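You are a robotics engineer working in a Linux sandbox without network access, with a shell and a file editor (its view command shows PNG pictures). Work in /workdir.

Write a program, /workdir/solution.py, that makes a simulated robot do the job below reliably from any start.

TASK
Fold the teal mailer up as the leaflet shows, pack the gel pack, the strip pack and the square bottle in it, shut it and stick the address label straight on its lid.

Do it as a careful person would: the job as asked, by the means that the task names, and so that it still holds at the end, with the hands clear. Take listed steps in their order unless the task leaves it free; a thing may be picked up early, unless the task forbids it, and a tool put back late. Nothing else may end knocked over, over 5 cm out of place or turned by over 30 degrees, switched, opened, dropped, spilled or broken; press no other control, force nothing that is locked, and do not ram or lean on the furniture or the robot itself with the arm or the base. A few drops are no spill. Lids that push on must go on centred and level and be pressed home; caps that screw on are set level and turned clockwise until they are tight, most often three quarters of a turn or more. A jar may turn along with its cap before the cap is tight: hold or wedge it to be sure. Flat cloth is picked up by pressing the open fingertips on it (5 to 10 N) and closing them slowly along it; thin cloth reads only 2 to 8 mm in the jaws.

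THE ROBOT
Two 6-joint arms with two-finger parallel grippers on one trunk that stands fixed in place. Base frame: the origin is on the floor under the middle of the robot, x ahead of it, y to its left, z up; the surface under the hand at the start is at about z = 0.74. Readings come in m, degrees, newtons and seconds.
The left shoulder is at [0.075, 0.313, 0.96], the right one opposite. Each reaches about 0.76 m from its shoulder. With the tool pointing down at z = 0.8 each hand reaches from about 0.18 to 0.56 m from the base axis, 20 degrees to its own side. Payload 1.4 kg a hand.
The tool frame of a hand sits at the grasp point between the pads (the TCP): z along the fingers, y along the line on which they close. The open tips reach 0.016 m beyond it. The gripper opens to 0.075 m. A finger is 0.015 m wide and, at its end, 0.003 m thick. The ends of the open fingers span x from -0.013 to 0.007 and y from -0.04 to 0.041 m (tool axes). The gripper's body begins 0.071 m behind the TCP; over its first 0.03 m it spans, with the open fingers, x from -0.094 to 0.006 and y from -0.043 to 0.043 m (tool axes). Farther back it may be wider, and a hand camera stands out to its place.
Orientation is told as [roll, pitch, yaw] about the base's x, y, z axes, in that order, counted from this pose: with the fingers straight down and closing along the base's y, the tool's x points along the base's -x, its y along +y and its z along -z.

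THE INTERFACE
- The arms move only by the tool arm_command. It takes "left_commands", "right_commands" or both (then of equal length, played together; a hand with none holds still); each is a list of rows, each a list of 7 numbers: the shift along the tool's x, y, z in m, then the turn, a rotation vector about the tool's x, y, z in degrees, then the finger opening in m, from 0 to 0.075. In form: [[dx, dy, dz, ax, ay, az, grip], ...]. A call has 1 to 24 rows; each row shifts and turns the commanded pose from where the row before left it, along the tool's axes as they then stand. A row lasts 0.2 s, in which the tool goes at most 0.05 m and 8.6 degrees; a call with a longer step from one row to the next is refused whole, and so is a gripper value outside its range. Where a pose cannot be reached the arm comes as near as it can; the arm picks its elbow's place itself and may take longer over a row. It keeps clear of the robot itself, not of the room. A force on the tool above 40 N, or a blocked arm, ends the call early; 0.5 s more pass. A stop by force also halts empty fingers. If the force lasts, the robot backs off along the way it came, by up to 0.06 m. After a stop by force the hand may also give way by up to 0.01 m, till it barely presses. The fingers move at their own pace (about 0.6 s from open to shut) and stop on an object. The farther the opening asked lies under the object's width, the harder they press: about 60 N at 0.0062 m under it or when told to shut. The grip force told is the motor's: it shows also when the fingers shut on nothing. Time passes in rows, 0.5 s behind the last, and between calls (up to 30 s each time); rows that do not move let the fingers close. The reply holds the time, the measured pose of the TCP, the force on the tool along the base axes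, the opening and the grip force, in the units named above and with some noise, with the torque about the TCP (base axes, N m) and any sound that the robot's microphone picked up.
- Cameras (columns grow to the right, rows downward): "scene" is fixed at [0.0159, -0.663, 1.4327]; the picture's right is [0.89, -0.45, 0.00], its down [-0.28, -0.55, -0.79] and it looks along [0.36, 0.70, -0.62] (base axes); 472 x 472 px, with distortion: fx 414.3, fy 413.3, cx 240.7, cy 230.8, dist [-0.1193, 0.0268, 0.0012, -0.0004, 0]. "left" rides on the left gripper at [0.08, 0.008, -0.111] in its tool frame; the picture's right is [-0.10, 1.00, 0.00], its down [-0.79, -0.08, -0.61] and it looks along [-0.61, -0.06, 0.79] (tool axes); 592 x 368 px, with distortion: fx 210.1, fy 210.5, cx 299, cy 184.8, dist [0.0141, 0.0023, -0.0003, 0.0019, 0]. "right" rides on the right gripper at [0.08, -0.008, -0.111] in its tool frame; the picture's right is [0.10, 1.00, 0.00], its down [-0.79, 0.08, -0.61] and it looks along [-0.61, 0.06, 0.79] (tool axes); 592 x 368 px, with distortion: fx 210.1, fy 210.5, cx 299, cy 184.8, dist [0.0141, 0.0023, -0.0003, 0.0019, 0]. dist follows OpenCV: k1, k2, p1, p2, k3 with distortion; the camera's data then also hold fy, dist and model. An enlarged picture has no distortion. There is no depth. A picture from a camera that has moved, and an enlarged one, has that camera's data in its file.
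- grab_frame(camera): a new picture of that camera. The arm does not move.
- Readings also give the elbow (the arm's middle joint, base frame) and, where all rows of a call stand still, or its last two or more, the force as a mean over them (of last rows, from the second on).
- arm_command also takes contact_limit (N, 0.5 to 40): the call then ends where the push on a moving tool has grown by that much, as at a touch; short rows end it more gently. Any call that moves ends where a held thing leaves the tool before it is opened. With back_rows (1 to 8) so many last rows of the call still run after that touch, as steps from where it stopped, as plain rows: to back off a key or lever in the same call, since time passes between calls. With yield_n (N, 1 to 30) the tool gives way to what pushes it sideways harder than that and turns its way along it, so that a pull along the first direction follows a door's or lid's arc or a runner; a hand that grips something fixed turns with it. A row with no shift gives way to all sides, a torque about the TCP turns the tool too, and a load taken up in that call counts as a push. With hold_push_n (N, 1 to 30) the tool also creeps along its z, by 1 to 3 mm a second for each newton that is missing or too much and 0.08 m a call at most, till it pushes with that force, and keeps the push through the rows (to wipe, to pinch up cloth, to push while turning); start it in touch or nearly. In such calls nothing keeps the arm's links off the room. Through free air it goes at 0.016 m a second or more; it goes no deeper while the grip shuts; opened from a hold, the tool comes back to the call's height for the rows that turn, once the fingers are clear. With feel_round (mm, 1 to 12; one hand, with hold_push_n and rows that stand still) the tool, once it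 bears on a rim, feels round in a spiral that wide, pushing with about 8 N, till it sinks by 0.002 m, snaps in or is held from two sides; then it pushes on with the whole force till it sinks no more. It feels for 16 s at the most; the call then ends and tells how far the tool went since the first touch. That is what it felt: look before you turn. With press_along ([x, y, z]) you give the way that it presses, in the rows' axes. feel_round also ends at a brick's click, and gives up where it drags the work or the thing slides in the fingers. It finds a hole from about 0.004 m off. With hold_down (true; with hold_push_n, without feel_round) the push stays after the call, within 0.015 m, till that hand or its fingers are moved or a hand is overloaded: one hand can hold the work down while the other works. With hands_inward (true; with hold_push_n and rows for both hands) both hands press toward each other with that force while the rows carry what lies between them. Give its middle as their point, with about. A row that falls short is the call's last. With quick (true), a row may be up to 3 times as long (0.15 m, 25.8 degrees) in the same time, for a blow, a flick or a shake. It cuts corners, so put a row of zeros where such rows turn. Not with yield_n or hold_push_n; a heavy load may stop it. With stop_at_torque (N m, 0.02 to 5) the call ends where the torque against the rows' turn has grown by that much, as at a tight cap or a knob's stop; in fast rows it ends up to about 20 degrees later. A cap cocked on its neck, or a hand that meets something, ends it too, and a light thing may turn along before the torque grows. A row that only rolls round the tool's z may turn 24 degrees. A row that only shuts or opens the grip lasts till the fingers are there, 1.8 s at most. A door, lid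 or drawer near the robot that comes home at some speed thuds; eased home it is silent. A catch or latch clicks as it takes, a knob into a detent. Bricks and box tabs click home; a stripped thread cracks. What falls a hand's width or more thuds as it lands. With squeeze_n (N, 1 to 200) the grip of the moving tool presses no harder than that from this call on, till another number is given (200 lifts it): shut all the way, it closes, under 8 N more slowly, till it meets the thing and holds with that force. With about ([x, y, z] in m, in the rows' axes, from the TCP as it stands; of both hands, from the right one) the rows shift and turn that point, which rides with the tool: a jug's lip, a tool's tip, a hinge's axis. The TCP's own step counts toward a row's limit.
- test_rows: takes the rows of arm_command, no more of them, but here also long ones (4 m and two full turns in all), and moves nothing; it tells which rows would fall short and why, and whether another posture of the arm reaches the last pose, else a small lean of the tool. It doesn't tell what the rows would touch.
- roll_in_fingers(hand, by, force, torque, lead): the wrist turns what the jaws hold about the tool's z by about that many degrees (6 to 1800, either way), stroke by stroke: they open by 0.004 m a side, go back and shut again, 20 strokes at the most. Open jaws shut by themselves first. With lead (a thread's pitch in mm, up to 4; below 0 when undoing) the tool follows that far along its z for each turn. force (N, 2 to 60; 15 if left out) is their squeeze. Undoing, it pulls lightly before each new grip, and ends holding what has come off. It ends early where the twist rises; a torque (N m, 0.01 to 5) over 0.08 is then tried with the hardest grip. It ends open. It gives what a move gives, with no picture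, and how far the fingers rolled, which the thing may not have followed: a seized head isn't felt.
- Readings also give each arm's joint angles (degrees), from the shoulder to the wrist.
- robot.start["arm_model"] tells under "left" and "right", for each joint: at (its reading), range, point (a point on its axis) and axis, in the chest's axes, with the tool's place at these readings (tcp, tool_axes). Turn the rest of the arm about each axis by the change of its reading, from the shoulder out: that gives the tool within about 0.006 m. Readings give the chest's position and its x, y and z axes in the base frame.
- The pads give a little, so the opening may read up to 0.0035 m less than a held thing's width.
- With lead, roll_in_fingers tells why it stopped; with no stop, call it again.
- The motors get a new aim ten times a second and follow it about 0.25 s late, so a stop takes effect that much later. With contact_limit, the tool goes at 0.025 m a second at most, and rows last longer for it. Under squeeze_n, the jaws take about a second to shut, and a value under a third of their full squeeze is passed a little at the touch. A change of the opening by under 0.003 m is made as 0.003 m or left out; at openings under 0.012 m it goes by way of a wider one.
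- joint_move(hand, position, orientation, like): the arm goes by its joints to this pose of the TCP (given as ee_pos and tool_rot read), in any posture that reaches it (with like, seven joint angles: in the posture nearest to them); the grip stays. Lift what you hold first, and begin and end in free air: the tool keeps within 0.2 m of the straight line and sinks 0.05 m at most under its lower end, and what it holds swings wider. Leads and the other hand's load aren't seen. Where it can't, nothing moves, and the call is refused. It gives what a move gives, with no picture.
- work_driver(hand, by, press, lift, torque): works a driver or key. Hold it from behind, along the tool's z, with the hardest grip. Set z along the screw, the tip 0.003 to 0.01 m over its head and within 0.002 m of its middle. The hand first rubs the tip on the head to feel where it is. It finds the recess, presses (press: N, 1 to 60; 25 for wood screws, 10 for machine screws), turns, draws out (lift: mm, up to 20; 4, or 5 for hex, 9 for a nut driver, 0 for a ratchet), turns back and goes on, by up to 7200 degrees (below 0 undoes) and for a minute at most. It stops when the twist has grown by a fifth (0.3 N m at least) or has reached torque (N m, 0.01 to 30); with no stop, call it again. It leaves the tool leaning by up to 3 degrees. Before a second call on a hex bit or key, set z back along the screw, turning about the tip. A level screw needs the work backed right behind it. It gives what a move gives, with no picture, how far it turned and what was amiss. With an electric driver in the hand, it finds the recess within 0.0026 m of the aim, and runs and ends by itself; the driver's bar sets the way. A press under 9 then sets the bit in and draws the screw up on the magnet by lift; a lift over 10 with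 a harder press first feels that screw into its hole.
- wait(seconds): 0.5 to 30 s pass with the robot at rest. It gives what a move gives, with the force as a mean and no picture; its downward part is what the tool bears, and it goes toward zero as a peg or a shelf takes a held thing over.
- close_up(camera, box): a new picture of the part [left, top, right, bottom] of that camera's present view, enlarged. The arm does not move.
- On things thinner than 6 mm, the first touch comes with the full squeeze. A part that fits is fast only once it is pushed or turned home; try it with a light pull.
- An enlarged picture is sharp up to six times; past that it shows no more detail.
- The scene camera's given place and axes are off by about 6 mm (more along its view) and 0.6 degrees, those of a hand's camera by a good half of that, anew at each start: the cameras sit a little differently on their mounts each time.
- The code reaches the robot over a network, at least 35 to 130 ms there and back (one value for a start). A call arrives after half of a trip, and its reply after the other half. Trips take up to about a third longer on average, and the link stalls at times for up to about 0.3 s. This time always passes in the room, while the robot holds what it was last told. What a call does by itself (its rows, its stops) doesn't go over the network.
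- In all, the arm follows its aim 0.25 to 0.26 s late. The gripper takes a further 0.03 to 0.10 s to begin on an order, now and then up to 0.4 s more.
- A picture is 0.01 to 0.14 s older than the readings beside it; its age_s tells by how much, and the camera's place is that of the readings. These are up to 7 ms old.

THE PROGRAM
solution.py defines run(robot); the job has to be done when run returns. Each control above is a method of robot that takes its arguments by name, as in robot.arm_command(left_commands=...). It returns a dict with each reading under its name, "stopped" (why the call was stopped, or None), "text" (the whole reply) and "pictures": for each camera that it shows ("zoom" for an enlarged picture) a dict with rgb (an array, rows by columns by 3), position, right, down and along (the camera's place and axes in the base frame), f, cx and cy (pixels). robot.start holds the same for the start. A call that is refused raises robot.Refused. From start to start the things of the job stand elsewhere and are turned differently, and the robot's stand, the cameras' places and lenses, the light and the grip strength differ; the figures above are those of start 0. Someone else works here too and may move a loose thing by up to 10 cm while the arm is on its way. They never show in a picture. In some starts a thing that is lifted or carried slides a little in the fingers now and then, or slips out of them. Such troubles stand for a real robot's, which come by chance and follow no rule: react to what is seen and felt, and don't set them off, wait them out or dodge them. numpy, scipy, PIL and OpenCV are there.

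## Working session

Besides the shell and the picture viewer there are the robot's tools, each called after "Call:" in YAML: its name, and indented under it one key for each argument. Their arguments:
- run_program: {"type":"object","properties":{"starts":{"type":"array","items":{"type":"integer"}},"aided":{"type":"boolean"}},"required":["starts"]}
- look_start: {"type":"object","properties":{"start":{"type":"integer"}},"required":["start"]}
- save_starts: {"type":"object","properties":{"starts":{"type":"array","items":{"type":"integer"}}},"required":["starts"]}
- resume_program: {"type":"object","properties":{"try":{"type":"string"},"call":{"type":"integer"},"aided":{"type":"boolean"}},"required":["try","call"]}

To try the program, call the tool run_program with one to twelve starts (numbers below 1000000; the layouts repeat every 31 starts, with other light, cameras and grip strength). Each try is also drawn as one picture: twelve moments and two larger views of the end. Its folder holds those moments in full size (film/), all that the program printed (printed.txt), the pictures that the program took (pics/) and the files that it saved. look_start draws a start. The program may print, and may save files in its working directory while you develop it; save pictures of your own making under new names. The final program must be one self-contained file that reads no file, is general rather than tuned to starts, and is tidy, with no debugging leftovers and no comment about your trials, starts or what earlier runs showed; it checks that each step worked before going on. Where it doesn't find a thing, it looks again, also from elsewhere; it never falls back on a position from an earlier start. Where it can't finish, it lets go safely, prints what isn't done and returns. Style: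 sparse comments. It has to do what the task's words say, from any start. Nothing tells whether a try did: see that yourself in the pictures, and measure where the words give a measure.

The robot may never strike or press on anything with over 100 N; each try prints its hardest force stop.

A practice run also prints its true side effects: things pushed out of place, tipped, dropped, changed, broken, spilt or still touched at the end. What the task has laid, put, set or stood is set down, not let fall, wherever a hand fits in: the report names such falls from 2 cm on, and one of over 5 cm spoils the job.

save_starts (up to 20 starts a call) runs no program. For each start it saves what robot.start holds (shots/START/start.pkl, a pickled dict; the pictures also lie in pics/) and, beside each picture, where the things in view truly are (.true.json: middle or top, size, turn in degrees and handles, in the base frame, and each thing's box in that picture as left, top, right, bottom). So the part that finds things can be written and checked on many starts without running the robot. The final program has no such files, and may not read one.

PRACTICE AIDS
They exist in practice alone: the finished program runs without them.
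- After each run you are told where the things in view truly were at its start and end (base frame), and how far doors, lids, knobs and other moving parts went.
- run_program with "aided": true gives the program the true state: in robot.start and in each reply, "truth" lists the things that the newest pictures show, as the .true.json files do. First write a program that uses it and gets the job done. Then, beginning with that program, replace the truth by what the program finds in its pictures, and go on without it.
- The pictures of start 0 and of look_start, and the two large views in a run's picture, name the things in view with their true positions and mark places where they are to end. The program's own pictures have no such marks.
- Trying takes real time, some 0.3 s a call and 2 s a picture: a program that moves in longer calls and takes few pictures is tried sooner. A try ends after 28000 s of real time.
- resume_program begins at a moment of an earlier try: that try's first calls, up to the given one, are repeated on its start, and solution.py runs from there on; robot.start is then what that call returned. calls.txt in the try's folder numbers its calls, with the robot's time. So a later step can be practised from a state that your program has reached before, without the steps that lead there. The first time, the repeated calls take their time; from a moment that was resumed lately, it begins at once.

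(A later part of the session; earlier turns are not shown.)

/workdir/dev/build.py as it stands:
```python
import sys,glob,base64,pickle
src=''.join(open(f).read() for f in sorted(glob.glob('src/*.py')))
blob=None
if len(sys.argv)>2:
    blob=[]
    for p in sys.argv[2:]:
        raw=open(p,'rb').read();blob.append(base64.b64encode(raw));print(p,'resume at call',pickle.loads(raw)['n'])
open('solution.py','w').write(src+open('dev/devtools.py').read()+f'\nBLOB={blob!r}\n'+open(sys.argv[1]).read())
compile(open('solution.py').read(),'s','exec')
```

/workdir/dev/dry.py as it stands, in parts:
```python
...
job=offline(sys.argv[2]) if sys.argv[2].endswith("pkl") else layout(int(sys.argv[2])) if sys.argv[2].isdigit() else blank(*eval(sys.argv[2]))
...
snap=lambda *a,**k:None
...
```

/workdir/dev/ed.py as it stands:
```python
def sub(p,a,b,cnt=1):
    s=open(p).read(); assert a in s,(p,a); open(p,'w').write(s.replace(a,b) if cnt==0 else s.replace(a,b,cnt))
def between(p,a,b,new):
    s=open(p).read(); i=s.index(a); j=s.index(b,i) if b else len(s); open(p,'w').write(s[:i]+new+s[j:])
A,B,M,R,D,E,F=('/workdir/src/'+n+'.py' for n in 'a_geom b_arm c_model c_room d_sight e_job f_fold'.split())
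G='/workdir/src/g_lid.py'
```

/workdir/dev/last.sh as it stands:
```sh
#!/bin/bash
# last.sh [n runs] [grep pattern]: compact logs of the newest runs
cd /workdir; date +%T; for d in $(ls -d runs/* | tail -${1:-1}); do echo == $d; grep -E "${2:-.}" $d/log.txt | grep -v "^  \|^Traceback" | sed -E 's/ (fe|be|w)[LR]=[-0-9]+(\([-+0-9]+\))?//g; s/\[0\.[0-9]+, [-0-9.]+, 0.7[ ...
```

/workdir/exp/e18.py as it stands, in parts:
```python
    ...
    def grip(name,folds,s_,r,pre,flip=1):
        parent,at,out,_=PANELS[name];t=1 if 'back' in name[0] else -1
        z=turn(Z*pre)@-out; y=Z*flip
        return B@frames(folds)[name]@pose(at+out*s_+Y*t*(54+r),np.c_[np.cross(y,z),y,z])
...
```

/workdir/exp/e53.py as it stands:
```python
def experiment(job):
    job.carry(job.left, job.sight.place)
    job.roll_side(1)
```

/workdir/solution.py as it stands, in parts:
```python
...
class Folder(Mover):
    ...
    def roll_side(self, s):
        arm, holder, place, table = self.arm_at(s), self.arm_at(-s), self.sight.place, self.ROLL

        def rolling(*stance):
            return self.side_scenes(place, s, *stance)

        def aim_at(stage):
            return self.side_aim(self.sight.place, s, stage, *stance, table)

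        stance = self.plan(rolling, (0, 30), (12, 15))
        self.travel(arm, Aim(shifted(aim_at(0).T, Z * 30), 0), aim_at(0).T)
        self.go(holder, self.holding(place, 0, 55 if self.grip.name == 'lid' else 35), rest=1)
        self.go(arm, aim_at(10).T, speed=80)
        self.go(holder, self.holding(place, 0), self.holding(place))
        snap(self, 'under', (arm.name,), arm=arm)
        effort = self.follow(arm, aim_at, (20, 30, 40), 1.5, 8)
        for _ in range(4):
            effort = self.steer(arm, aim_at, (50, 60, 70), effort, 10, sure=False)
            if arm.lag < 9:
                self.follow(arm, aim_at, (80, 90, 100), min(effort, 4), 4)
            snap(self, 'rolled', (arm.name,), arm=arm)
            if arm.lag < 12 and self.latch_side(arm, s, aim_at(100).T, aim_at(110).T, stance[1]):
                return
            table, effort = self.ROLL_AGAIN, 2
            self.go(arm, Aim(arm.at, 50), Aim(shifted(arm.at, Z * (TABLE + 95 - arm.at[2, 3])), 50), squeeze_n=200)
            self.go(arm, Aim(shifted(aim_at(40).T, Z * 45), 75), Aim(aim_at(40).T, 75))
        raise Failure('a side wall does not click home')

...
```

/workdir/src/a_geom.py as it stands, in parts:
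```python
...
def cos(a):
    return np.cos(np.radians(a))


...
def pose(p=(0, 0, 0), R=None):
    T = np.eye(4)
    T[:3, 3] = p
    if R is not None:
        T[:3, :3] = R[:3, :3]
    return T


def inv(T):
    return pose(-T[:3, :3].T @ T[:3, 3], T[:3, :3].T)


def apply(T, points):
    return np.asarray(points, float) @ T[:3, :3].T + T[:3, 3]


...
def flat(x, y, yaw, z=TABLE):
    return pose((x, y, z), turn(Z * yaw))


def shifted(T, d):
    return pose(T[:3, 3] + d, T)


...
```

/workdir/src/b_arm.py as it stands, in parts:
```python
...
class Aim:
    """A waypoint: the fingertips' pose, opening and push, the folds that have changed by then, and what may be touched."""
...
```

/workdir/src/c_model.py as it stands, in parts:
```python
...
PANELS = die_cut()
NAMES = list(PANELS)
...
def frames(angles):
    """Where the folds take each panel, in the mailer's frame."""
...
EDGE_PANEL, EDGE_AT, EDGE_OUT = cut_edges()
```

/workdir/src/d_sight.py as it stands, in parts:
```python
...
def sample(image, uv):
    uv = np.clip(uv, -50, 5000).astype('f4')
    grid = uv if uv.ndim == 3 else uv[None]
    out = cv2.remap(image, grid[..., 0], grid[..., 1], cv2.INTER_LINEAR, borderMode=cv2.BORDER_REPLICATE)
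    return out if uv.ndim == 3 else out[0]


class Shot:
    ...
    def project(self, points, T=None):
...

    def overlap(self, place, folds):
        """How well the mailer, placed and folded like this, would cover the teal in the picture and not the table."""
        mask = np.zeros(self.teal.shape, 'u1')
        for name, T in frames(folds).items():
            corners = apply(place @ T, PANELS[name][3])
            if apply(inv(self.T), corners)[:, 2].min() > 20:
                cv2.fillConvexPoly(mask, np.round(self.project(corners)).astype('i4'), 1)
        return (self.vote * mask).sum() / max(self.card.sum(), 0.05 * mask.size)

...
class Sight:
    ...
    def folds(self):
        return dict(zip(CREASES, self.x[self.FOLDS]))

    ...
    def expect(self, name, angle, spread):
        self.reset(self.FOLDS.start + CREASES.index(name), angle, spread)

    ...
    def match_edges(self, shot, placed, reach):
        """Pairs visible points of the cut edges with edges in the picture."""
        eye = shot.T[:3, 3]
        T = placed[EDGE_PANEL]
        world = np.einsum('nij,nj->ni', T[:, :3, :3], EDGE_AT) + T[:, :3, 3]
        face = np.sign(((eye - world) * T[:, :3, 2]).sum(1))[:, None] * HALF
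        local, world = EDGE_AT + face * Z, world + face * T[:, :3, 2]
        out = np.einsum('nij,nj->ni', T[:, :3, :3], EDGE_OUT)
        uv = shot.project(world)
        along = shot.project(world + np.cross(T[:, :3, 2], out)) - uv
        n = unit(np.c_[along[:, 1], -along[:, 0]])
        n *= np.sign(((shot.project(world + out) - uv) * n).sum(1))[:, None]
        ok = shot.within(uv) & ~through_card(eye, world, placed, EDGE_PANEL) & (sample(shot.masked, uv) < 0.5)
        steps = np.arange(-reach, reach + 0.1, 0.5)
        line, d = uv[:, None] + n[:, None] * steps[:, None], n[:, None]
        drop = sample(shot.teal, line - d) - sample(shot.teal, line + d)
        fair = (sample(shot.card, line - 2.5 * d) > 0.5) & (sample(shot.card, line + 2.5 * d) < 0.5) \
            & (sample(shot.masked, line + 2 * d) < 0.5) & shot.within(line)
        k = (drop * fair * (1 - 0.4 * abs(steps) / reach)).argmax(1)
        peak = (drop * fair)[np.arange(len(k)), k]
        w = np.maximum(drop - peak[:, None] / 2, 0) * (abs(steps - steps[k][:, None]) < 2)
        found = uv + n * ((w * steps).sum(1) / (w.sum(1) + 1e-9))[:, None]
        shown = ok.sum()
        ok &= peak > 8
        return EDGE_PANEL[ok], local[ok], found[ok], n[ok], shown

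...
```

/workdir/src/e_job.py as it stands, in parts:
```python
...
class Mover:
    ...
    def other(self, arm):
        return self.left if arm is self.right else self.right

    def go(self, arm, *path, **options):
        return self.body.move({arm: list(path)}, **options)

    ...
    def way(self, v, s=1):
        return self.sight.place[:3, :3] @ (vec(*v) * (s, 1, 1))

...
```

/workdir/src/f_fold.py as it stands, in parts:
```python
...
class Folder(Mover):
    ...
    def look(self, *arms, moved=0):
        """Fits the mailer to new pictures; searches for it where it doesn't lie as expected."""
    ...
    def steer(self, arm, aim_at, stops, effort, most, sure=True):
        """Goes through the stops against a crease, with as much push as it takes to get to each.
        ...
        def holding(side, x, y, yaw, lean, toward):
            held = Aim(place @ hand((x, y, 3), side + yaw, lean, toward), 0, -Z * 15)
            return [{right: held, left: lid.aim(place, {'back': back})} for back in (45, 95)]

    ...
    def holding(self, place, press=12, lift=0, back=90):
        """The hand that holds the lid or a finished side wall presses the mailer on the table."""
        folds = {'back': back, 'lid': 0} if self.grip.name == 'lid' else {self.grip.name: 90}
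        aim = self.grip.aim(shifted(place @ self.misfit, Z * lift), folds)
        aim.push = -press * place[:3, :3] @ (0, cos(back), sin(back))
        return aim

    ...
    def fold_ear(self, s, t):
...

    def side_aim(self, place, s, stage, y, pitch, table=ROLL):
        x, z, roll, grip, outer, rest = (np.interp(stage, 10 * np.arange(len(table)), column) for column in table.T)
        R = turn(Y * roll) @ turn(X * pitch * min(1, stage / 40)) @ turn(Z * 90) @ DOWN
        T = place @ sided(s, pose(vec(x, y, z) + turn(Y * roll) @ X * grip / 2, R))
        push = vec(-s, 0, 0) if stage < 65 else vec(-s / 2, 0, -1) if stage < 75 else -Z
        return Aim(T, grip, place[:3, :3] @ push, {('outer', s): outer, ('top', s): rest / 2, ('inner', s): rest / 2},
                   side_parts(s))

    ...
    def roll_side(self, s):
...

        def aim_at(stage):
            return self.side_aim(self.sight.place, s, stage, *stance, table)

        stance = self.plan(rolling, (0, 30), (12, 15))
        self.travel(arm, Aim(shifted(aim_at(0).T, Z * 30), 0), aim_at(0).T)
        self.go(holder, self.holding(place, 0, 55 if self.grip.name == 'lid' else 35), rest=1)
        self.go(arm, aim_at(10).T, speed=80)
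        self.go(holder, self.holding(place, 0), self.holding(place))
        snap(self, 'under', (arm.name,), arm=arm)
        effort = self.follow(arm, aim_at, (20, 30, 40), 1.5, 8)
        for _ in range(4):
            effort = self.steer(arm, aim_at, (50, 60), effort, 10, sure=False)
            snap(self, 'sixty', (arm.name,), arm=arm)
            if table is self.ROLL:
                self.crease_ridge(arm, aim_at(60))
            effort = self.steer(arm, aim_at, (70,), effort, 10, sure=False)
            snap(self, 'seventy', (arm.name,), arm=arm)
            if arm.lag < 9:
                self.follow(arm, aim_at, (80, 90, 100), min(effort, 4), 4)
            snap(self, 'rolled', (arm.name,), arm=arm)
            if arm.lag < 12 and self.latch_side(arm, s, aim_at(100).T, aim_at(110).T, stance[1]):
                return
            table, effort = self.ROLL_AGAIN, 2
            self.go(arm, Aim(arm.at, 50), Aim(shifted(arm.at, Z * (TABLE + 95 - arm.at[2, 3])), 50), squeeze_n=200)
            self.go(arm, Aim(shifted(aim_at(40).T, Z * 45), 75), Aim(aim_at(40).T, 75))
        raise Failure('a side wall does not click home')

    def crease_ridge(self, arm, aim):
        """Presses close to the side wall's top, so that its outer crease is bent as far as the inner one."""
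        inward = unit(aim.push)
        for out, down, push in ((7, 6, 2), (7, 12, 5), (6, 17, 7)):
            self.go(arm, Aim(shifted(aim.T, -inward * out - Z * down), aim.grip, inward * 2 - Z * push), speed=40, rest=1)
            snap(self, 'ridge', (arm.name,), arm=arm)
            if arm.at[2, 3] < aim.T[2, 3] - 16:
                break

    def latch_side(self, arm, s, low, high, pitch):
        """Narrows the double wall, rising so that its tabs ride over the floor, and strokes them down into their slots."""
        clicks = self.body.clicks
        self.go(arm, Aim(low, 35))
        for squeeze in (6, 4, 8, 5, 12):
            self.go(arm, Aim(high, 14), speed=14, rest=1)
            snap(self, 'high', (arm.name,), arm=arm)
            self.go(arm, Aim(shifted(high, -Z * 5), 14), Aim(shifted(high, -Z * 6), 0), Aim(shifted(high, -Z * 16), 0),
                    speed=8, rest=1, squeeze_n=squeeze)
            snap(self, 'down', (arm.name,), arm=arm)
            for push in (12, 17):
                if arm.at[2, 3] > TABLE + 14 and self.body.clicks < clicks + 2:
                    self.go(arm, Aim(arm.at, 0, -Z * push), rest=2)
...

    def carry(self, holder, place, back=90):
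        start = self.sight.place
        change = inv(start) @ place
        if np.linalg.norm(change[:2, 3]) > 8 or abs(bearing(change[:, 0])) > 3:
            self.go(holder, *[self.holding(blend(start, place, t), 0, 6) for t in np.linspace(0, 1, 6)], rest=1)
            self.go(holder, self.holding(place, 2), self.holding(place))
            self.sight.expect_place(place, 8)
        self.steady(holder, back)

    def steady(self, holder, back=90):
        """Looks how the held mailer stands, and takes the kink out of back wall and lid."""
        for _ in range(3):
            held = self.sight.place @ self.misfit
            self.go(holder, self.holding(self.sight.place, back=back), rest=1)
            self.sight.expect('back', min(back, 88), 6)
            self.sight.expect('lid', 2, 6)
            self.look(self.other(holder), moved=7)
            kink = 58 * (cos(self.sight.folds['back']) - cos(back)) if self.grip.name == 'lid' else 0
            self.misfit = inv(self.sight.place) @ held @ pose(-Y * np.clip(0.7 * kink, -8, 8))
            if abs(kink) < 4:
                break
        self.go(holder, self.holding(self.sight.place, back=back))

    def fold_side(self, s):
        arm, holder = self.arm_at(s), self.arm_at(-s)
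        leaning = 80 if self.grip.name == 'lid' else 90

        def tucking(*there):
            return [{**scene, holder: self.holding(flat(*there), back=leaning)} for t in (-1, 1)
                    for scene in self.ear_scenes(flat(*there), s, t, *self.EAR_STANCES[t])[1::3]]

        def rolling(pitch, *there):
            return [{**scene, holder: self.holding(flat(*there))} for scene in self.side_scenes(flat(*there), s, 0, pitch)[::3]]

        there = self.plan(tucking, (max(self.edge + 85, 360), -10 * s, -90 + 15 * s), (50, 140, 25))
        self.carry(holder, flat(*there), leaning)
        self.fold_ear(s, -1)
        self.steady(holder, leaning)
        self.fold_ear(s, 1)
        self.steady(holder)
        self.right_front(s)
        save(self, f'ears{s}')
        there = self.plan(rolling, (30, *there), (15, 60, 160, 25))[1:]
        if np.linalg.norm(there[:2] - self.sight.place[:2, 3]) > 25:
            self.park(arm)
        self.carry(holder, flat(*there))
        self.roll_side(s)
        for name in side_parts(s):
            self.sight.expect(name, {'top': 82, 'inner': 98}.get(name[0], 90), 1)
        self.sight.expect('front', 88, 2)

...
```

```bash
cd /workdir && for s in 5 27 9 7; do echo == $s; grep -E "look|ear |pushed|left \[|rolled|under|pinch|pressed" runs/081_start$s/log.txt | sed -n '/pinch/,$p' | sed -E 's/\[0\.[0-9]+, [-0-9.]+, 0.7[0-9]+\] [-0-9.]+//; s/ +/ /g; s/\| .*//' | cut -c1-170 | head -24; done
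```

```text
== 5
[204] pinch -71.24 29.83 -70.71
[209] look 0.72 [0. 0. 0.] err [ 2.8 -9.5 0. ] -0.9 feR=-21(-4) front=85(-1) back=74(+0) feL=-21(-2)
[218] ear t0 feR=142 oR=1 beL=-1 front=80 lid=2 back=74 
[221] ear t0 feR=83 beL=-1 lid=2 oR=1 back=74 
[230] ear t0 beR=152 oR=1 feR=83 beL=-1 back=75 lid=1 front=80 
[233] ear t0 beR=90 beL=-1 oR=1 lid=1 feR=83 back=74 
[237] pushed t0 feR=83 beL=-1 front=93 lid=3 beR=90 back=87 
[239] left t0 beL=-1 lid=3 feR=83 front=92 back=87 beR=90 
[244] look 0.5 [0. 0. 0.] err [-0. -7.7 0. ] -1.0 feR=83(+2) front=92(-8) beR=90(+1) back=81(+5) feL=-21(-1) lid=9(-6)
[250] under t0 iR=3 tR=3 beL=-1 lid=2 oR=4 back=89 feR=83 feL=-21 
[265] rolled t0 feR=89 iR=50 oR=89 tR=98 beR=89 beL=-1 lid=2 front=88 back=89 
[283] pressed t0 iR=65 tR=52 feR=84 oR=51 beL=-1 beR=89 back=91 oL=1 
[295] rolled t1 feR=89 iR=111 oR=88 tR=42 beR=89 beL=-1 lid=3 front=90 back=88 oL=1 
[313] pressed t0 iR=76 tR=29 feR=86 oR=50 beL=-1 beR=90 lid=3 back=86 front=90 
[324] rolled t0 iR=124 oR=88 feR=89 tR=-6 beR=118 beL=-1 lid=-2 front=90 back=91 
[337] rolled t9 iR=104 oR=83 tR=1 feR=89 beR=100 beL=1 lid=38 front=89 wR=-1 back=58 
== 27
[157] pinch -68.9 33.19 -70.37
[162] look 0.59 [0. 0. 0.] err [-3.7 -3. -0. ] 0.6 feR=-28(-0) feL=-32(-4) front=93(-0) back=72(-0) lid=4(+1)
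[171] ear t0 feR=139 beL=-1 front=82 lid=4 back=72 
[174] ear t0 feR=81 beL=-1 lid=4 back=72 
[183] ear t0 beR=151 feR=81 beL=-1 back=72 lid=4 front=82 
[186] ear t0 beR=88 beL=-1 lid=4 feR=81 back=72 
[190] pushed t0 feR=81 front=93 beL=-1 lid=7 beR=88 back=84 
[192] left t0 beL=-1 lid=7 feR=81 front=93 back=84 oL=1 beR=88 
[199] look 0.48 [0. 0. 0.] err [-3.2 -4.1 -0. ] -0.2 feR=81(+3) beR=88(-4) feL=-32(-2) front=92(+0) back=84(+0) lid=6(-0)
[204] under t0 iR=2 tR=3 beL=-1 lid=4 oR=3 back=88 oL=1 feR=81 
[216] rolled t0 feR=89 iR=55 oR=89 tR=98 beR=89 beL=-1 lid=4 front=87 
[235] pressed t0 iR=65 tR=54 feR=83 oR=51 beR=88 beL=-1 lid=6 back=84 
[246] rolled t0 feR=89 oR=89 iR=100 tR=65 beR=89 beL=-1 lid=3 front=84 back=87 
[257] rolled t0 iR=125 feR=122 tR=-9 oR=89 beR=89 beL=-1 lid=5 front=91 
[273] rolled t0 iR=106 oR=81 tR=3 beR=107 feR=89 lid=21 back=67 
== 9
[181] pinch -69.56 33.92 -68.82
[186] look 0.64 [0. 0. 0.] err [ 7.2 1.1 -0. ] -0.7 feL=-28(-1) front=87(-0) back=67(+2) lid=10(-2) feR=-23(-1)
[196] ear t0 feR=140 oR=1 beL=-1 front=82 lid=10 back=67 
[199] ear t0 feR=82 beL=-1 lid=10 oR=1 back=66 
[208] ear t0 beR=148 oR=1 feR=82 beL=-1 back=66 lid=10 
[211] ear t0 beR=86 oR=1 beL=-1 lid=10 feR=82 back=66 
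[215] pushed t0 feR=82 front=93 beL=-1 lid=14 beR=86 back=77 
[217] left t0 beL=-1 lid=14 feR=82 front=92 back=76 oL=1 beR=86 
[224] look 0.49 [0. 0. 0.] err [ 7.4 1.8 -0. ] -1.2 feL=-28(-1) front=92(-6) back=78(+4) lid=14(-6) feR=82(+4) beR=86(-2)
[229] under t0 iR=4 tR=4 beL=-1 lid=10 oR=4 back=82 feR=82 
[242] rolled t0 feR=90 oR=90 iR=93 tR=66 beR=90 beL=-1 lid=10 front=88 back=82 
[260] pressed t0 iR=68 feR=84 tR=37 oR=52 beL=-1 lid=10 beR=86 back=81 
[270] rolled t0 iR=118 feR=89 tR=-6 oR=87 beR=134 beL=-1 front=87 
[286] rolled t1 oR=73 iR=99 tR=11 feR=87 beR=92 beL=1 lid=27 front=86 
[309] rolled t17 oR=60 tR=26 iR=76 beR=84 feR=84 beL=1 lid=64 back=41 
== 7
[153] pinch -69.34 35.4 -71.9
[158] look 0.64 [0. 0. 0.] err [-8.4 -4.1 -0. ] 0.5 front=84(-1) feL=-24(-1) back=65(+1) feR=-21(-4) lid=10(-1)
[167] ear t0 feR=133 lid=12 front=87 back=60 
[170] ear t0 feR=78 lid=12 back=60 
[179] ear t9 beR=67 lid=19 oR=2 back=58 feR=77 
[182] ear t10 beR=37 lid=19 oR=2 back=58 
[186] pushed t7 feR=74 oR=1 beR=37 lid=45 front=92 back=45 
[188] left t7 feR=68 lid=46 front=82 back=45 oR=1 beR=37 
[195] look 0.14 [ 0. 0. -2.] err [-7.5 21.4 -0. ] -0.8 front=82(+1) feL=-24(-1) back=59(+28) feR=68(+17) lid=46(-38) beR=37(+48)
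[197] look 0.11 [-1. 0. 0.] err [-7.5 21.4 -0. ] -6.8 front=82(+1) feL=-24(-1) back=59(+28) feR=68(+17) lid=46(-38) beR=37(+48)
[199] look 0.16 [0. 0. 0.] err [-13.4 22.2 -0. ] -6.8 front=82(+1) feL=-24(-1) back=59(+28) feR=68(+17) lid=46(-38) beR=37(+48)
[204] under t18 iR=3 tR=4 lid=45 oR=4 back=62 feR=68 oL=2 
[219] rolled t0 tR=73 iR=14 oR=110 beR=128 feR=152 lid=47 back=41 
[229] rolled t11 oR=89 tR=47 feR=91 iR=4 beR=94 lid=48 front=75 back=51 
[240] rolled t20 oR=88 tR=53 feR=90 beR=92 lid=50 front=75 
[252] rolled t32 oR=82 tR=32 feR=89 iR=-1 beR=85 lid=55 wR=-1 back=61 
[270] pressed t32 feR=90 oR=90 tR=8 wL=2 iR=-3 beR=90 lid=64 wR=-4 back=54 
```

```bash
cd /workdir && cat > /tmp/p.py <<'EOF'
exec(open('/workdir/dev/ed.py').read())
between(F,'    def crease_ridge','    def latch_side','')
sub(F,"""            snap(self, 'sixty', (arm.name,), arm=arm)
            if table is self.ROLL:
                self.crease_ridge(arm, aim_at(60))
            effort = self.steer(arm, aim_at, (70,), effort, 10, sure=False)
            snap(self, 'seventy', (arm.name,), arm=arm)
""","")
sub(F,"(50, 60), effort, 10","(50, 60, 70), effort, 10")
sub(F,"""        self.go(holder, self.holding(place, 0), self.holding(place))
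        snap(self, 'under', (arm.name,), arm=arm)
""","""        self.go(holder, self.holding(place, 0), self.holding(place))
        if self.grip.name == 'lid':
            self.right_back(holder)
        snap(self, 'under', (arm.name,), arm=arm)
""")
sub(F,"    def side_aim(self","""    def right_back(self, holder):
        \"\"\"Pushes the lid forward till the back wall stands on its ear, then eases off till it just leaves that stop.\"\"\"
        held, ahead = self.holding(self.sight.place).T, self.way(-Y)

        def pushing(push):
            self.go(holder, Aim(shifted(held, ahead * gone), 0, ahead * push - Z * 18), speed=40, rest=1)
            snap(self, f'push{push}', ('right',), arm=holder)
            return (holder.at - held)[:3, 3] @ ahead

        gone = 0
        for push in (3, 5, 6, 6):
            gone = pushing(push)
        for push in (4, 3, 2, 1, 0, -1):
            if pushing(push) < gone - 2:
                break
        self.sight.expect('back', 90, 2)
        self.sight.expect('lid', 0, 3)
        self.look(self.other(holder), moved=10)

    def side_aim(self""")
# count only edges that should show against something other than card
sub(D,"""    def overlap(self, place, folds):
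        \"\"\"How well the mailer, placed and folded like this, would cover the teal in the picture and not the table.\"\"\"
        mask = np.zeros(self.teal.shape, 'u1')
        for name, T in frames(folds).items():
            corners = apply(place @ T, PANELS[name][3])
            if apply(inv(self.T), corners)[:, 2].min() > 20:
                cv2.fillConvexPoly(mask, np.round(self.project(corners)).astype('i4'), 1)
        return""","""    def covered(self, placed):
        mask = np.zeros(self.teal.shape, 'u1')
        for name, T in zip(NAMES, placed):
            corners = apply(T, PANELS[name][3])
            if apply(inv(self.T), corners)[:, 2].min() > 20:
                cv2.fillConvexPoly(mask, np.round(self.project(corners)).astype('i4'), 1)
        return mask

    def overlap(self, place, folds):
        \"\"\"How well the mailer, placed and folded like this, would cover the teal in the picture and not the table.\"\"\"
        mask = self.covered([place @ T for T in frames(folds).values()])
        return""")
sub(D,"""        steps = np.arange(-reach""","""        ok &= (sample(shot.covered(placed), uv + 4 * n) == 0) | (abs(EDGE_AT[:, :2]) < (95, 50)).all(1) & (self.folds['back'] < 30)
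        steps = np.arange(-reach""")
open('/workdir/exp/e53.py','w').write('''def experiment(job):
    job.carry(job.left, job.sight.place)
    job.roll_side(1)
''')
EOF
python3 /tmp/p.py && sed -i 's/for _ in range(4):\n            effort = self.steer/XX/' src/f_fold.py && python3 - <<'EOF'
exec(open('/workdir/dev/ed.py').read())
sub(F,"""        for _ in range(4):
            effort = self.steer""","""        for _ in range(1):
            effort = self.steer""")
sub(F,"for squeeze in (6, 4, 8, 5, 12):","for squeeze in (6, 4, 8):")
EOF
python3 dev/build.py exp/e53.py runs/081_start{5,27,9}/state_ears1.pkl && python3 dev/dry.py exp/e53.py runs/081_start9/state_ears1.pkl | tail -5 | cut -c1-200
```

```text
runs/081_start5/state_ears1.pkl resume at call 239
runs/081_start27/state_ears1.pkl resume at call 192
runs/081_start9/state_ears1.pkl resume at call 217
plan rolling [-3. 30.] [39. 36. 73. 13.  3. 50.] 0.28 3r.finger:wR=3
robot time 41 cpu 0.8
```

Call:
resume_program:
  try: "081_start9"
  call: 217
  aided: true

```text
start 9: the program ran to its end; ended at 469 s after 80 calls; force stops 0; side effects: wj mailer lid is still touched; wj mailer left dust is still touched; picture: runs/085_start9/film.png
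truly, at the start (base frame, m): teal mailer middle [0.445, 0.014, 0.741], turned -60.0 degrees; gel pack middle [0.564, 0.258, 0.75], turned 93.0 degrees; teal mailer inside top [0.449, 0.016, 0.743], turned -60.0 degrees; strip pack middle [0.435, 0.327, 0.748], turned -3.0 degrees; square bottle middle [0.344, 0.281, 0.755], turned 99.0 degrees; address label middle [0.645, -0.225, 0.815], turned -93.0 degrees; teal mailer left inner wall middle [0.348, 0.179, 0.741], turned to -0.0 degrees (shut 90.0, open 0.0); teal mailer left wall top middle [0.364, 0.152, 0.741], turned to -0.0 degrees (shut 90.0, open 0.0); teal mailer left outer wall middle [0.381, 0.124, 0.741], turned to -0.0 degrees (shut 90.0, open 0.0); teal mailer left front ear middle [0.315, 0.075, 0.741], turned to -0.0 degrees (shut 90.0, open 0.0); teal mailer left back ear middle [0.456, 0.158, 0.742], turned to 0.0 degrees (shut 90.0, open 0.0); teal mailer left lid wing middle [0.533, 0.191, 0.741], turned to -0.0 degrees (shut 90.0, open 0.0); teal mailer front wall middle [0.374, -0.028, 0.741], turned to 0.0 degrees (shut 90.0, open 0.0); teal mailer back wall middle [0.517, 0.056, 0.741], turned to -0.0 degrees (shut 90.0, open 0.0); teal mailer lid middle [0.587, 0.097, 0.741], turned to -0.0 degrees (shut 90.0, open 0.0); teal mailer right front ear middle [0.435, -0.13, 0.741], turned to -0.0 degrees (shut 90.0, open 0.0)
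truly, at the end (base frame, m): teal mailer middle [0.359, 0.011, 0.742], turned -77.0 degrees; gel pack middle [0.509, 0.407, 0.748], turned 151.0 degrees; teal mailer inside top [0.363, 0.012, 0.743], turned -77.0 degrees; strip pack middle [0.483, 0.522, 0.748], turned 1.0 degrees; square bottle middle [0.348, 0.521, 0.755], turned 121.0 degrees; address label middle [0.645, -0.225, 0.815], turned -93.0 degrees; teal mailer left lid wing middle [0.395, 0.13, 0.852], turned to 0.0 degrees (shut 90.0, open 0.0); teal mailer right wall top middle [0.39, -0.12, 0.791], turned to 38.9 degrees (shut 90.0, open 0.0); teal mailer right inner wall middle [0.384, -0.094, 0.805], turned to 66.9 degrees (shut 90.0, open 0.0); teal mailer right outer wall middle [0.386, -0.103, 0.764], turned to 51.6 degrees (shut 90.0, open 0.0); teal mailer left back ear middle [0.389, 0.139, 0.769], turned to -0.8 degrees (shut 90.0, open 0.0); teal mailer lid middle [0.42, 0.025, 0.851], turned to 9.6 degrees (shut 90.0, open 0.0); teal mailer right front ear middle [0.349, -0.092, 0.771], turned to 83.0 degrees (shut 90.0, open 0.0); teal mailer right back ear middle [0.415, -0.076, 0.772], turned to 85.5 degrees (shut 90.0, open 0.0); teal mailer right lid wing middle [0.444, -0.08, 0.852], turned to 0.1 degrees (shut 90.0, open 0.0); teal mailer back wall middle [0.416, 0.024, 0.77], turned to 81.1 degrees (shut 90.0, open 0.0)
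truly, parts that move: teal mailer left inner wall turns from 90 (shut) to 0 (open) degrees: -0 at the start, -0 to -0 on the way, -0 at the end; teal mailer left wall top turns from 90 (shut) to 0 (open) degrees: -0 at the start, -0 to 0.1 on the way, 0.1 at the end; teal mailer left outer wall turns from 90 (shut) to 0 (open) degrees: -0 at the start, -0 to 0.7 on the way, 0.4 at the end; teal mailer left front ear turns from 90 (shut) to 0 (open) degrees: -0 at the start, -0 to -0 on the way, -0 at the end; teal mailer left back ear turns from 90 (shut) to 0 (open) degrees: 0 at the start, -0.8 to 0 on the way, -0.8 at the end; teal mailer left lid wing turns from 90 (shut) to 0 (open) degrees: -0 at the start, -0 to 0.2 on the way, 0 at the end; teal mailer front wall turns from 90 (shut) to 0 (open) degrees: 0 at the start, 0 to 92.5 on the way, 85.7 at the end; teal mailer back wall turns from 90 (shut) to 0 (open) degrees: -0 at the start, -0 to 87.3 on the way, 81.1 at the end
EXC
```

```bash
cd /workdir && W=200 dev/last.sh 1
```

```text
05:31:45
== runs/085_start9
[4] look 0.79 [0 0 0] err [7.8 0.2 -0 ] -1.2 lid=14(+1) front=92(-6) back=77(-1)
[7] look 0.78 [0 0 0] err [8 0 -0] -1.2 lid=12(+1) front=92(-6) back=80(-1)
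[10] look 0.77 [0 0 0] err [8.2 -0.1 -0 ] -1.3 lid=8(+1) front=92(-6) back=85(-1)
[11] plan rolling [-10 26] [39 36 69 11 3 50] 0.28 
[17] push3 t0 iR=4 tR=5 lid=10 oR=8 back=80 | l at [-73 47.5 89.5] goal [-69.5 45.5 93.4] F [2.1 -3.6 -17.6] w 2.0
[19] push5 t0 iR=4 tR=5 lid=10 oR=8 back=80 | l at [-72.9 47.8 89.5] goal [-69.5 47.5 93.4] F [2.9 -4.8 -17.4] w 2.0
[21] push6 t0 iR=4 tR=5 lid=10 oR=8 back=80 | l at [-72.8 47.2 89.3] goal [-69.5 47.8 93.4] F [2.8 -5.7 -17.4] w 2.0
[23] push6 t0 iR=4 tR=5 lid=10 oR=8 back=81 | l at [-73 46.6 89.5] goal [-69.5 47.2 93.4] F [2.8 -5.9 -17.8] w 2.0
[25] push4 t0 iR=4 tR=5 lid=10 oR=8 back=81 | l at [-73 47 89.6] goal [-69.5 46.6 93.4] F [2.6 -4.1 -17.8] w 2.0
[27] push3 t0 iR=4 tR=5 lid=10 oR=8 back=81 | l at [-73 47.1 89.8] goal [-69.5 46.6 93.4] F [2.1 -3.3 -17.7] w 2.0
[29] push2 t0 iR=4 tR=5 lid=10 oR=8 back=80 | l at [-72 49.3 91.2] goal [-69.5 46.6 93.4] F [2 -2.2 -17.5] w 2.0
[31] look 0.49 [0 0 0] err [7.6 4.5 -0 ] -0.8 lid=10(-9) front=92(-6) back=80(+8) oR=8(-8) iR=4(-4) tR=5(-5)
[32] under t0 iR=4 tR=5 lid=10 oR=8 back=80 | r at [208.5 -10.7 6.9] goal [205.7 -8.9 10.4] F [-1.3 0.5 0.3] w 0.0
[35] follow 40 -3.66 1.53 r at [144 -8.2 59.8] goal [147.8 -9.9 58.9] F [-1.1 -0.4 -0.1] w 42.2
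[36] steer 50 0 [3 0.3 -0.4] 0.72 [-0 -0.3 0.5]
[38] steer 60 1 [0.3 -1.7 -2 ] 2.63 [0 0.7 -1.6]
[39] steer 70 0 [-2.1 -0.7 0.1] 2.98 [-0.3 0.3 -0.7]
[42] follow 100 -0.53 2.49 r at [83.9 -15 17.1] goal [87.5 -9.9 19 ] F [1.2 0.6 -2.4] w 35.2
[43] rolled t0 iR=82 oR=88 tR=72 lid=10 front=88 back=81 | r at [83.9 -15 17.1] goal [87.5 -9.9 19 ] F [1.2 0.6 -2.4] w 35.2
[46] high t1 iR=105 oR=90 tR=70 lid=12 front=88 | r at [93.4 -12.4 32.5] goal [95 -9.9 38 ] F [1 -2.2 5.3] w 13.0
[48] down t0 iR=112 oR=90 tR=67 lid=9 front=88 | r at [94.8 -12.6 29.4] goal [95 -9.9 22 ] F [-0.2 4.8 -9.4] w 9.2
[52] open t0 iR=111 oR=90 tR=64 lid=9 front=88 | r at [91.6 -17.1 22.5] goal [92.6 -19.9 21 ] F [-0.3 0.6 -3.4] w 12.0
[54] high t4 iR=112 oR=90 tR=63 lid=10 front=88 | r at [94 -14.1 33.6] goal [95 -9.9 38 ] F [1.4 -1.2 5.2] w 12.4
[56] down t0 iR=113 oR=90 tR=67 lid=9 front=86 | r at [95 -14.1 28 ] goal [95 -9.9 22 ] F [-0.2 4.7 -8.9] w 9.2
[60] open t0 iR=110 oR=90 tR=64 lid=9 front=86 back=82 | r at [91.5 -19.8 18.3] goal [92.7 -23.2 16.3] F [-0.3 0.8 -3.5] w 13.6
[62] high t2 iR=111 oR=90 tR=61 lid=10 front=86 | r at [93.9 -16.5 32.5] goal [95 -9.9 38 ] F [1.6 -1.5 5.9] w 13.8
[64] down t0 iR=113 oR=90 tR=67 lid=9 front=86 | r at [95.5 -13.7 29.9] goal [95 -9.9 22 ] F [-0.4 5.6 -10.5] w 8.6
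[68] open t0 iR=108 oR=90 tR=64 lid=9 front=86 | r at [92.6 -15.4 30.6] goal [93.5 -18.9 27.6] F [0.2 -0.7 -0.1] w 13.6
[73] press 3 0 r at [88.5 -0.7 65.3] goal [89.2 0 62 ] F [-0.2 2 -7.2] w 0.0
[74] press 7 0 r at [88.7 -1 64.2] goal [89.2 0 62 ] F [0.1 1.7 -10 ] w 0.0
[75] press 11 0 r at [88.5 -1.7 63.1] goal [89.2 0 62 ] F [0.3 1.5 -13.1] w 0.0
[76] press 15 0 r at [87.5 -3.3 62.1] goal [89.2 0 62 ] F [0.6 1.5 -16.8] w 0.0
[78] pressed t0 iR=67 tR=39 oR=51 lid=9 back=81 | r at [89.7 -2.6 78.6] goal [89.2 -0 82 ] F [0.6 -1.2 3.9] w 0.0
[80] Traceback (most recent call last):
<run_path>.Failure: a side wall does not click home
[80] real 222.83 cpu 2.77
```

```bash
cd /workdir && cat > /tmp/p.py <<'EOF'
exec(open('/workdir/dev/ed.py').read())
between(F,'    def right_back','    def side_aim','')
sub(F,"""        if self.grip.name == 'lid':
            self.right_back(holder)
""","""        for name, angle in (('outer', 6), ('top', 4), ('inner', 4)):
            self.sight.expect((name, s), angle, 3)
        self.steady(holder)
""")
between(F,'    def steady','    def fold_side(','''    def steady(self, holder, back=90, rounds=5):
        """Looks how the held mailer stands, and takes the kink out of back wall and lid."""
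        by_lid = self.grip.name == 'lid'
        for left in range(rounds, 0, -1):
            held = self.sight.place @ self.misfit
            self.go(holder, self.holding(self.sight.place, back=back), rest=1)
            self.sight.expect('back', back - 5 * by_lid, 7 if by_lid else 2)
            self.sight.expect('lid', 4, 7)
            self.look(self.other(holder), moved=7)
            self.misfit = inv(self.sight.place) @ held
            kink = 58 * (cos(self.sight.folds['back']) - cos(back)) * by_lid
            if abs(kink) < 3 or left == 1:
                break
            self.misfit = self.misfit @ pose(-Y * np.clip(kink, -10, 10))

''')
sub(F,"""        self.steady(holder, back)

""","""        self.steady(holder, back, rounds)

""")
sub(F,"def carry(self, holder, place, back=90):","def carry(self, holder, place, back=90, rounds=1):")
sub(F,"self.carry(holder, flat(*there), leaning)","self.carry(holder, flat(*there), leaning, 3)")
sub(F,"""        self.steady(holder, leaning)
        self.fold_ear(s, 1)
        self.steady(holder)
""","""        self.steady(holder, leaning, 3)
        self.fold_ear(s, 1)
        self.steady(holder, rounds=2)
""")
EOF
python3 /tmp/p.py; python3 dev/build.py exp/e53.py runs/081_start{5,27,9}/state_ears1.pkl && python3 dev/dry.py exp/e53.py runs/081_start9/state_ears1.pkl | tail -5 | cut -c1-200
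```

```text
runs/081_start5/state_ears1.pkl resume at call 239
runs/081_start27/state_ears1.pkl resume at call 192
runs/081_start9/state_ears1.pkl resume at call 217
plan rolling [-0. 30.] [38. 36. 75. 14.  4. 50.] 0.17 
robot time 34 cpu 0.4
```

Call:
resume_program:
  try: "081_start9"
  call: 217
  aided: true

```text
start 9: the program ran to its end; ended at 459 s after 69 calls; force stops 0; side effects: wj mailer lid is still touched; wj mailer left dust is still touched; wj mailer flap is still touched; picture: runs/086_start9/film.png
truly, at the start (base frame, m): teal mailer middle [0.445, 0.014, 0.741], turned -60.0 degrees; gel pack middle [0.564, 0.258, 0.75], turned 93.0 degrees; teal mailer inside top [0.449, 0.016, 0.743], turned -60.0 degrees; strip pack middle [0.435, 0.327, 0.748], turned -3.0 degrees; square bottle middle [0.344, 0.281, 0.755], turned 99.0 degrees; address label middle [0.645, -0.225, 0.815], turned -93.0 degrees; teal mailer left inner wall middle [0.348, 0.179, 0.741], turned to -0.0 degrees (shut 90.0, open 0.0); teal mailer left wall top middle [0.364, 0.152, 0.741], turned to -0.0 degrees (shut 90.0, open 0.0); teal mailer left outer wall middle [0.381, 0.124, 0.741], turned to -0.0 degrees (shut 90.0, open 0.0); teal mailer left front ear middle [0.315, 0.075, 0.741], turned to -0.0 degrees (shut 90.0, open 0.0); teal mailer left back ear middle [0.456, 0.158, 0.742], turned to 0.0 degrees (shut 90.0, open 0.0); teal mailer left lid wing middle [0.533, 0.191, 0.741], turned to -0.0 degrees (shut 90.0, open 0.0); teal mailer front wall middle [0.374, -0.028, 0.741], turned to 0.0 degrees (shut 90.0, open 0.0); teal mailer back wall middle [0.517, 0.056, 0.741], turned to -0.0 degrees (shut 90.0, open 0.0); teal mailer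 lid middle [0.587, 0.097, 0.741], turned to -0.0 degrees (shut 90.0, open 0.0); teal mailer right front ear middle [0.435, -0.13, 0.741], turned to -0.0 degrees (shut 90.0, open 0.0)
truly, at the end (base frame, m): teal mailer middle [0.371, 0.014, 0.742], turned -76.0 degrees; gel pack middle [0.509, 0.407, 0.748], turned 151.0 degrees; teal mailer inside top [0.375, 0.015, 0.743], turned -76.0 degrees; strip pack middle [0.483, 0.522, 0.748], turned 1.0 degrees; square bottle middle [0.348, 0.521, 0.755], turned 121.0 degrees; address label middle [0.645, -0.225, 0.815], turned -93.0 degrees; teal mailer left lid wing middle [0.398, 0.132, 0.852], turned to 0.0 degrees (shut 90.0, open 0.0); teal mailer right wall top middle [0.395, -0.079, 0.8], turned to 80.5 degrees (shut 90.0, open 0.0); teal mailer right inner wall middle [0.394, -0.075, 0.772], turned to 98.7 degrees (shut 90.0, open 0.0); teal mailer right outer wall middle [0.396, -0.082, 0.771], turned to 89.6 degrees (shut 90.0, open 0.0); teal mailer right lid wing middle [0.452, -0.078, 0.852], turned to 0.1 degrees (shut 90.0, open 0.0); teal mailer right front ear middle [0.364, -0.086, 0.77], turned to 89.5 degrees (shut 90.0, open 0.0); teal mailer right back ear middle [0.426, -0.071, 0.771], turned to 89.5 degrees (shut 90.0, open 0.0); teal mailer left back ear middle [0.396, 0.142, 0.769], turned to -0.8 degrees (shut 90.0, open 0.0); teal mailer lid middle [0.425, 0.027, 0.852], turned to 5.7 degrees (shut 90.0, open 0.0); teal mailer back wall middle [0.425, 0.027, 0.771], turned to 86.6 degrees (shut 90.0, open 0.0)
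truly, parts that move: teal mailer left inner wall turns from 90 (shut) to 0 (open) degrees: -0 at the start, -0 to -0 on the way, -0 at the end; teal mailer left wall top turns from 90 (shut) to 0 (open) degrees: -0 at the start, -0 to 0.1 on the way, 0.1 at the end; teal mailer left outer wall turns from 90 (shut) to 0 (open) degrees: -0 at the start, -0 to 0.7 on the way, 0.5 at the end; teal mailer left front ear turns from 90 (shut) to 0 (open) degrees: -0 at the start, -0 to -0 on the way, -0 at the end; teal mailer left back ear turns from 90 (shut) to 0 (open) degrees: 0 at the start, -0.8 to 0 on the way, -0.8 at the end; teal mailer left lid wing turns from 90 (shut) to 0 (open) degrees: -0 at the start, -0 to 0.2 on the way, 0 at the end; teal mailer front wall turns from 90 (shut) to 0 (open) degrees: 0 at the start, 0 to 92.5 on the way, 86 at the end; teal mailer back wall turns from 90 (shut) to 0 (open) degrees: -0 at the start, -0 to 89.2 on the way, 86.6 at the end
```

```bash
cd /workdir && W=200 dev/last.sh 1
```

```text
05:36:42
== runs/086_start9
[4] look 0.79 [0 0 0] err [7.8 0.2 -0 ] -1.2 lid=14(+1) front=92(-6) back=77(-1)
[4] plan rolling [0 30] [38 36 73 18 5 50] 0.0 
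[11] look 0.74 [0 0 0] err [8.1 -0.3 -0 ] -1.1 lid=11(+0) front=92(-6) back=81(-0) oR=6(-4) iR=3(+3) tR=4(+2)
[14] look 0.74 [0 0 0] err [7.9 -0.3 -0 ] -1.1 lid=8(-0) front=92(-6) back=85(+0) oR=6(-4) iR=3(+3) tR=4(+2)
[17] look 0.77 [0 0 0] err [8.2 -0.2 -0 ] -1.0 lid=7(+0) front=92(-6) back=87(-0) oR=6(-4) iR=3(+3) tR=4(+2)
[20] look 0.76 [0 0 0] err [7.3 -0 0 ] -1.0 lid=6(+0) front=92(-6) back=89(-0) oR=7(-5) iR=3(+2) tR=4(+2)
[21] under t0 iR=3 tR=4 lid=6 oR=7 back=89 | r at [210.9 -9.7 3.8] goal [207.5 -9.6 9.8] F [-0.8 -0 1.8] w 0.0
[24] follow 40 -5.9 1.42 r at [142.4 0.2 61.4] goal [147.8 -0 58.9] F [-1.7 0.7 -1.2] w 42.2
[25] steer 50 0 [2.8 1.6 -0.1] 0.84 [0 0 0.2]
[29] steer 60 3 [3.4 -2.9 -2.3] 0.78 [0 -0.3 -1.1]
[32] steer 70 2 [3.3 -0.7 -0.5] 0.08 [-0.1 -1 -0.5]
[35] follow 100 3.24 2.62 r at [83.8 1.1 21.1] goal [87.5 -0 19 ] F [1 0.4 -2.3] w 33.0
[36] rolled t0 iR=51 oR=89 tR=98 lid=5 front=88 | r at [83.8 1.1 21.1] goal [87.5 -0 19 ] F [1 0.4 -2.3] w 33.0
[38] ! arm_command stopped in row 9 (right hand): the held thing left the tool; the comma []
[41] high t2 iR=102 oR=89 tR=72 lid=7 front=88 | r at [94.6 -7.6 29.5] goal [95 0 38] F [1.7 -2.2 7.3] w 13.2
[43] down t0 iR=102 oR=89 tR=72 lid=6 front=88 | r at [95.5 -6 24.2] goal [95 0 22] F [0 4.1 -5.9] w 13.2
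[47] open t0 iR=106 oR=90 tR=70 lid=7 front=86 | r at [93 -13.9 17.3] goal [92.6 -15.1 15.4] F [-0.7 1.3 -4.3] w 13.6
[49] high t0 tR=70 iR=106 oR=90 lid=7 front=86 | r at [94.8 -1 36.9] goal [95 0 38] F [0.4 -1.1 3.1] w 13.6
[51] down t0 tR=70 iR=108 oR=90 lid=7 front=86 | r at [94.6 0.6 32.4] goal [95 0 22] F [-1 5.9 -10.3] w 10.4
[55] open t0 iR=103 oR=90 tR=76 lid=6 front=86 | r at [93.7 -14.3 19.1] goal [94.4 -15.2 18.1] F [-0.2 0.3 -2.3] w 13.6
[57] high t0 tR=76 iR=103 oR=90 lid=6 front=86 | r at [95.7 -2 35.8] goal [95 0 38] F [0.5 -1.3 3.6] w 13.6
[59] down t0 tR=77 iR=103 oR=90 lid=6 back=86 | r at [96.7 0.3 33.5] goal [95 0 22] F [-1.1 6.2 -10.8] w 8.8
[63] open t0 tR=77 iR=102 oR=90 lid=6 front=86 | r at [95.2 -2 33.6] goal [94.9 -4.5 30.7] F [0 -0.7 0.5] w 14.0
[67] ! arm_command ['heard: click, click']
[69] pressed t0 tR=80 iR=99 oR=90 lid=6 back=87 | r at [93.8 -2.2 80.2] goal [93.1 -0 82 ] F [0.3 -1.2 3.4] w 0.0
[69] real 216.43 cpu 2.67
```

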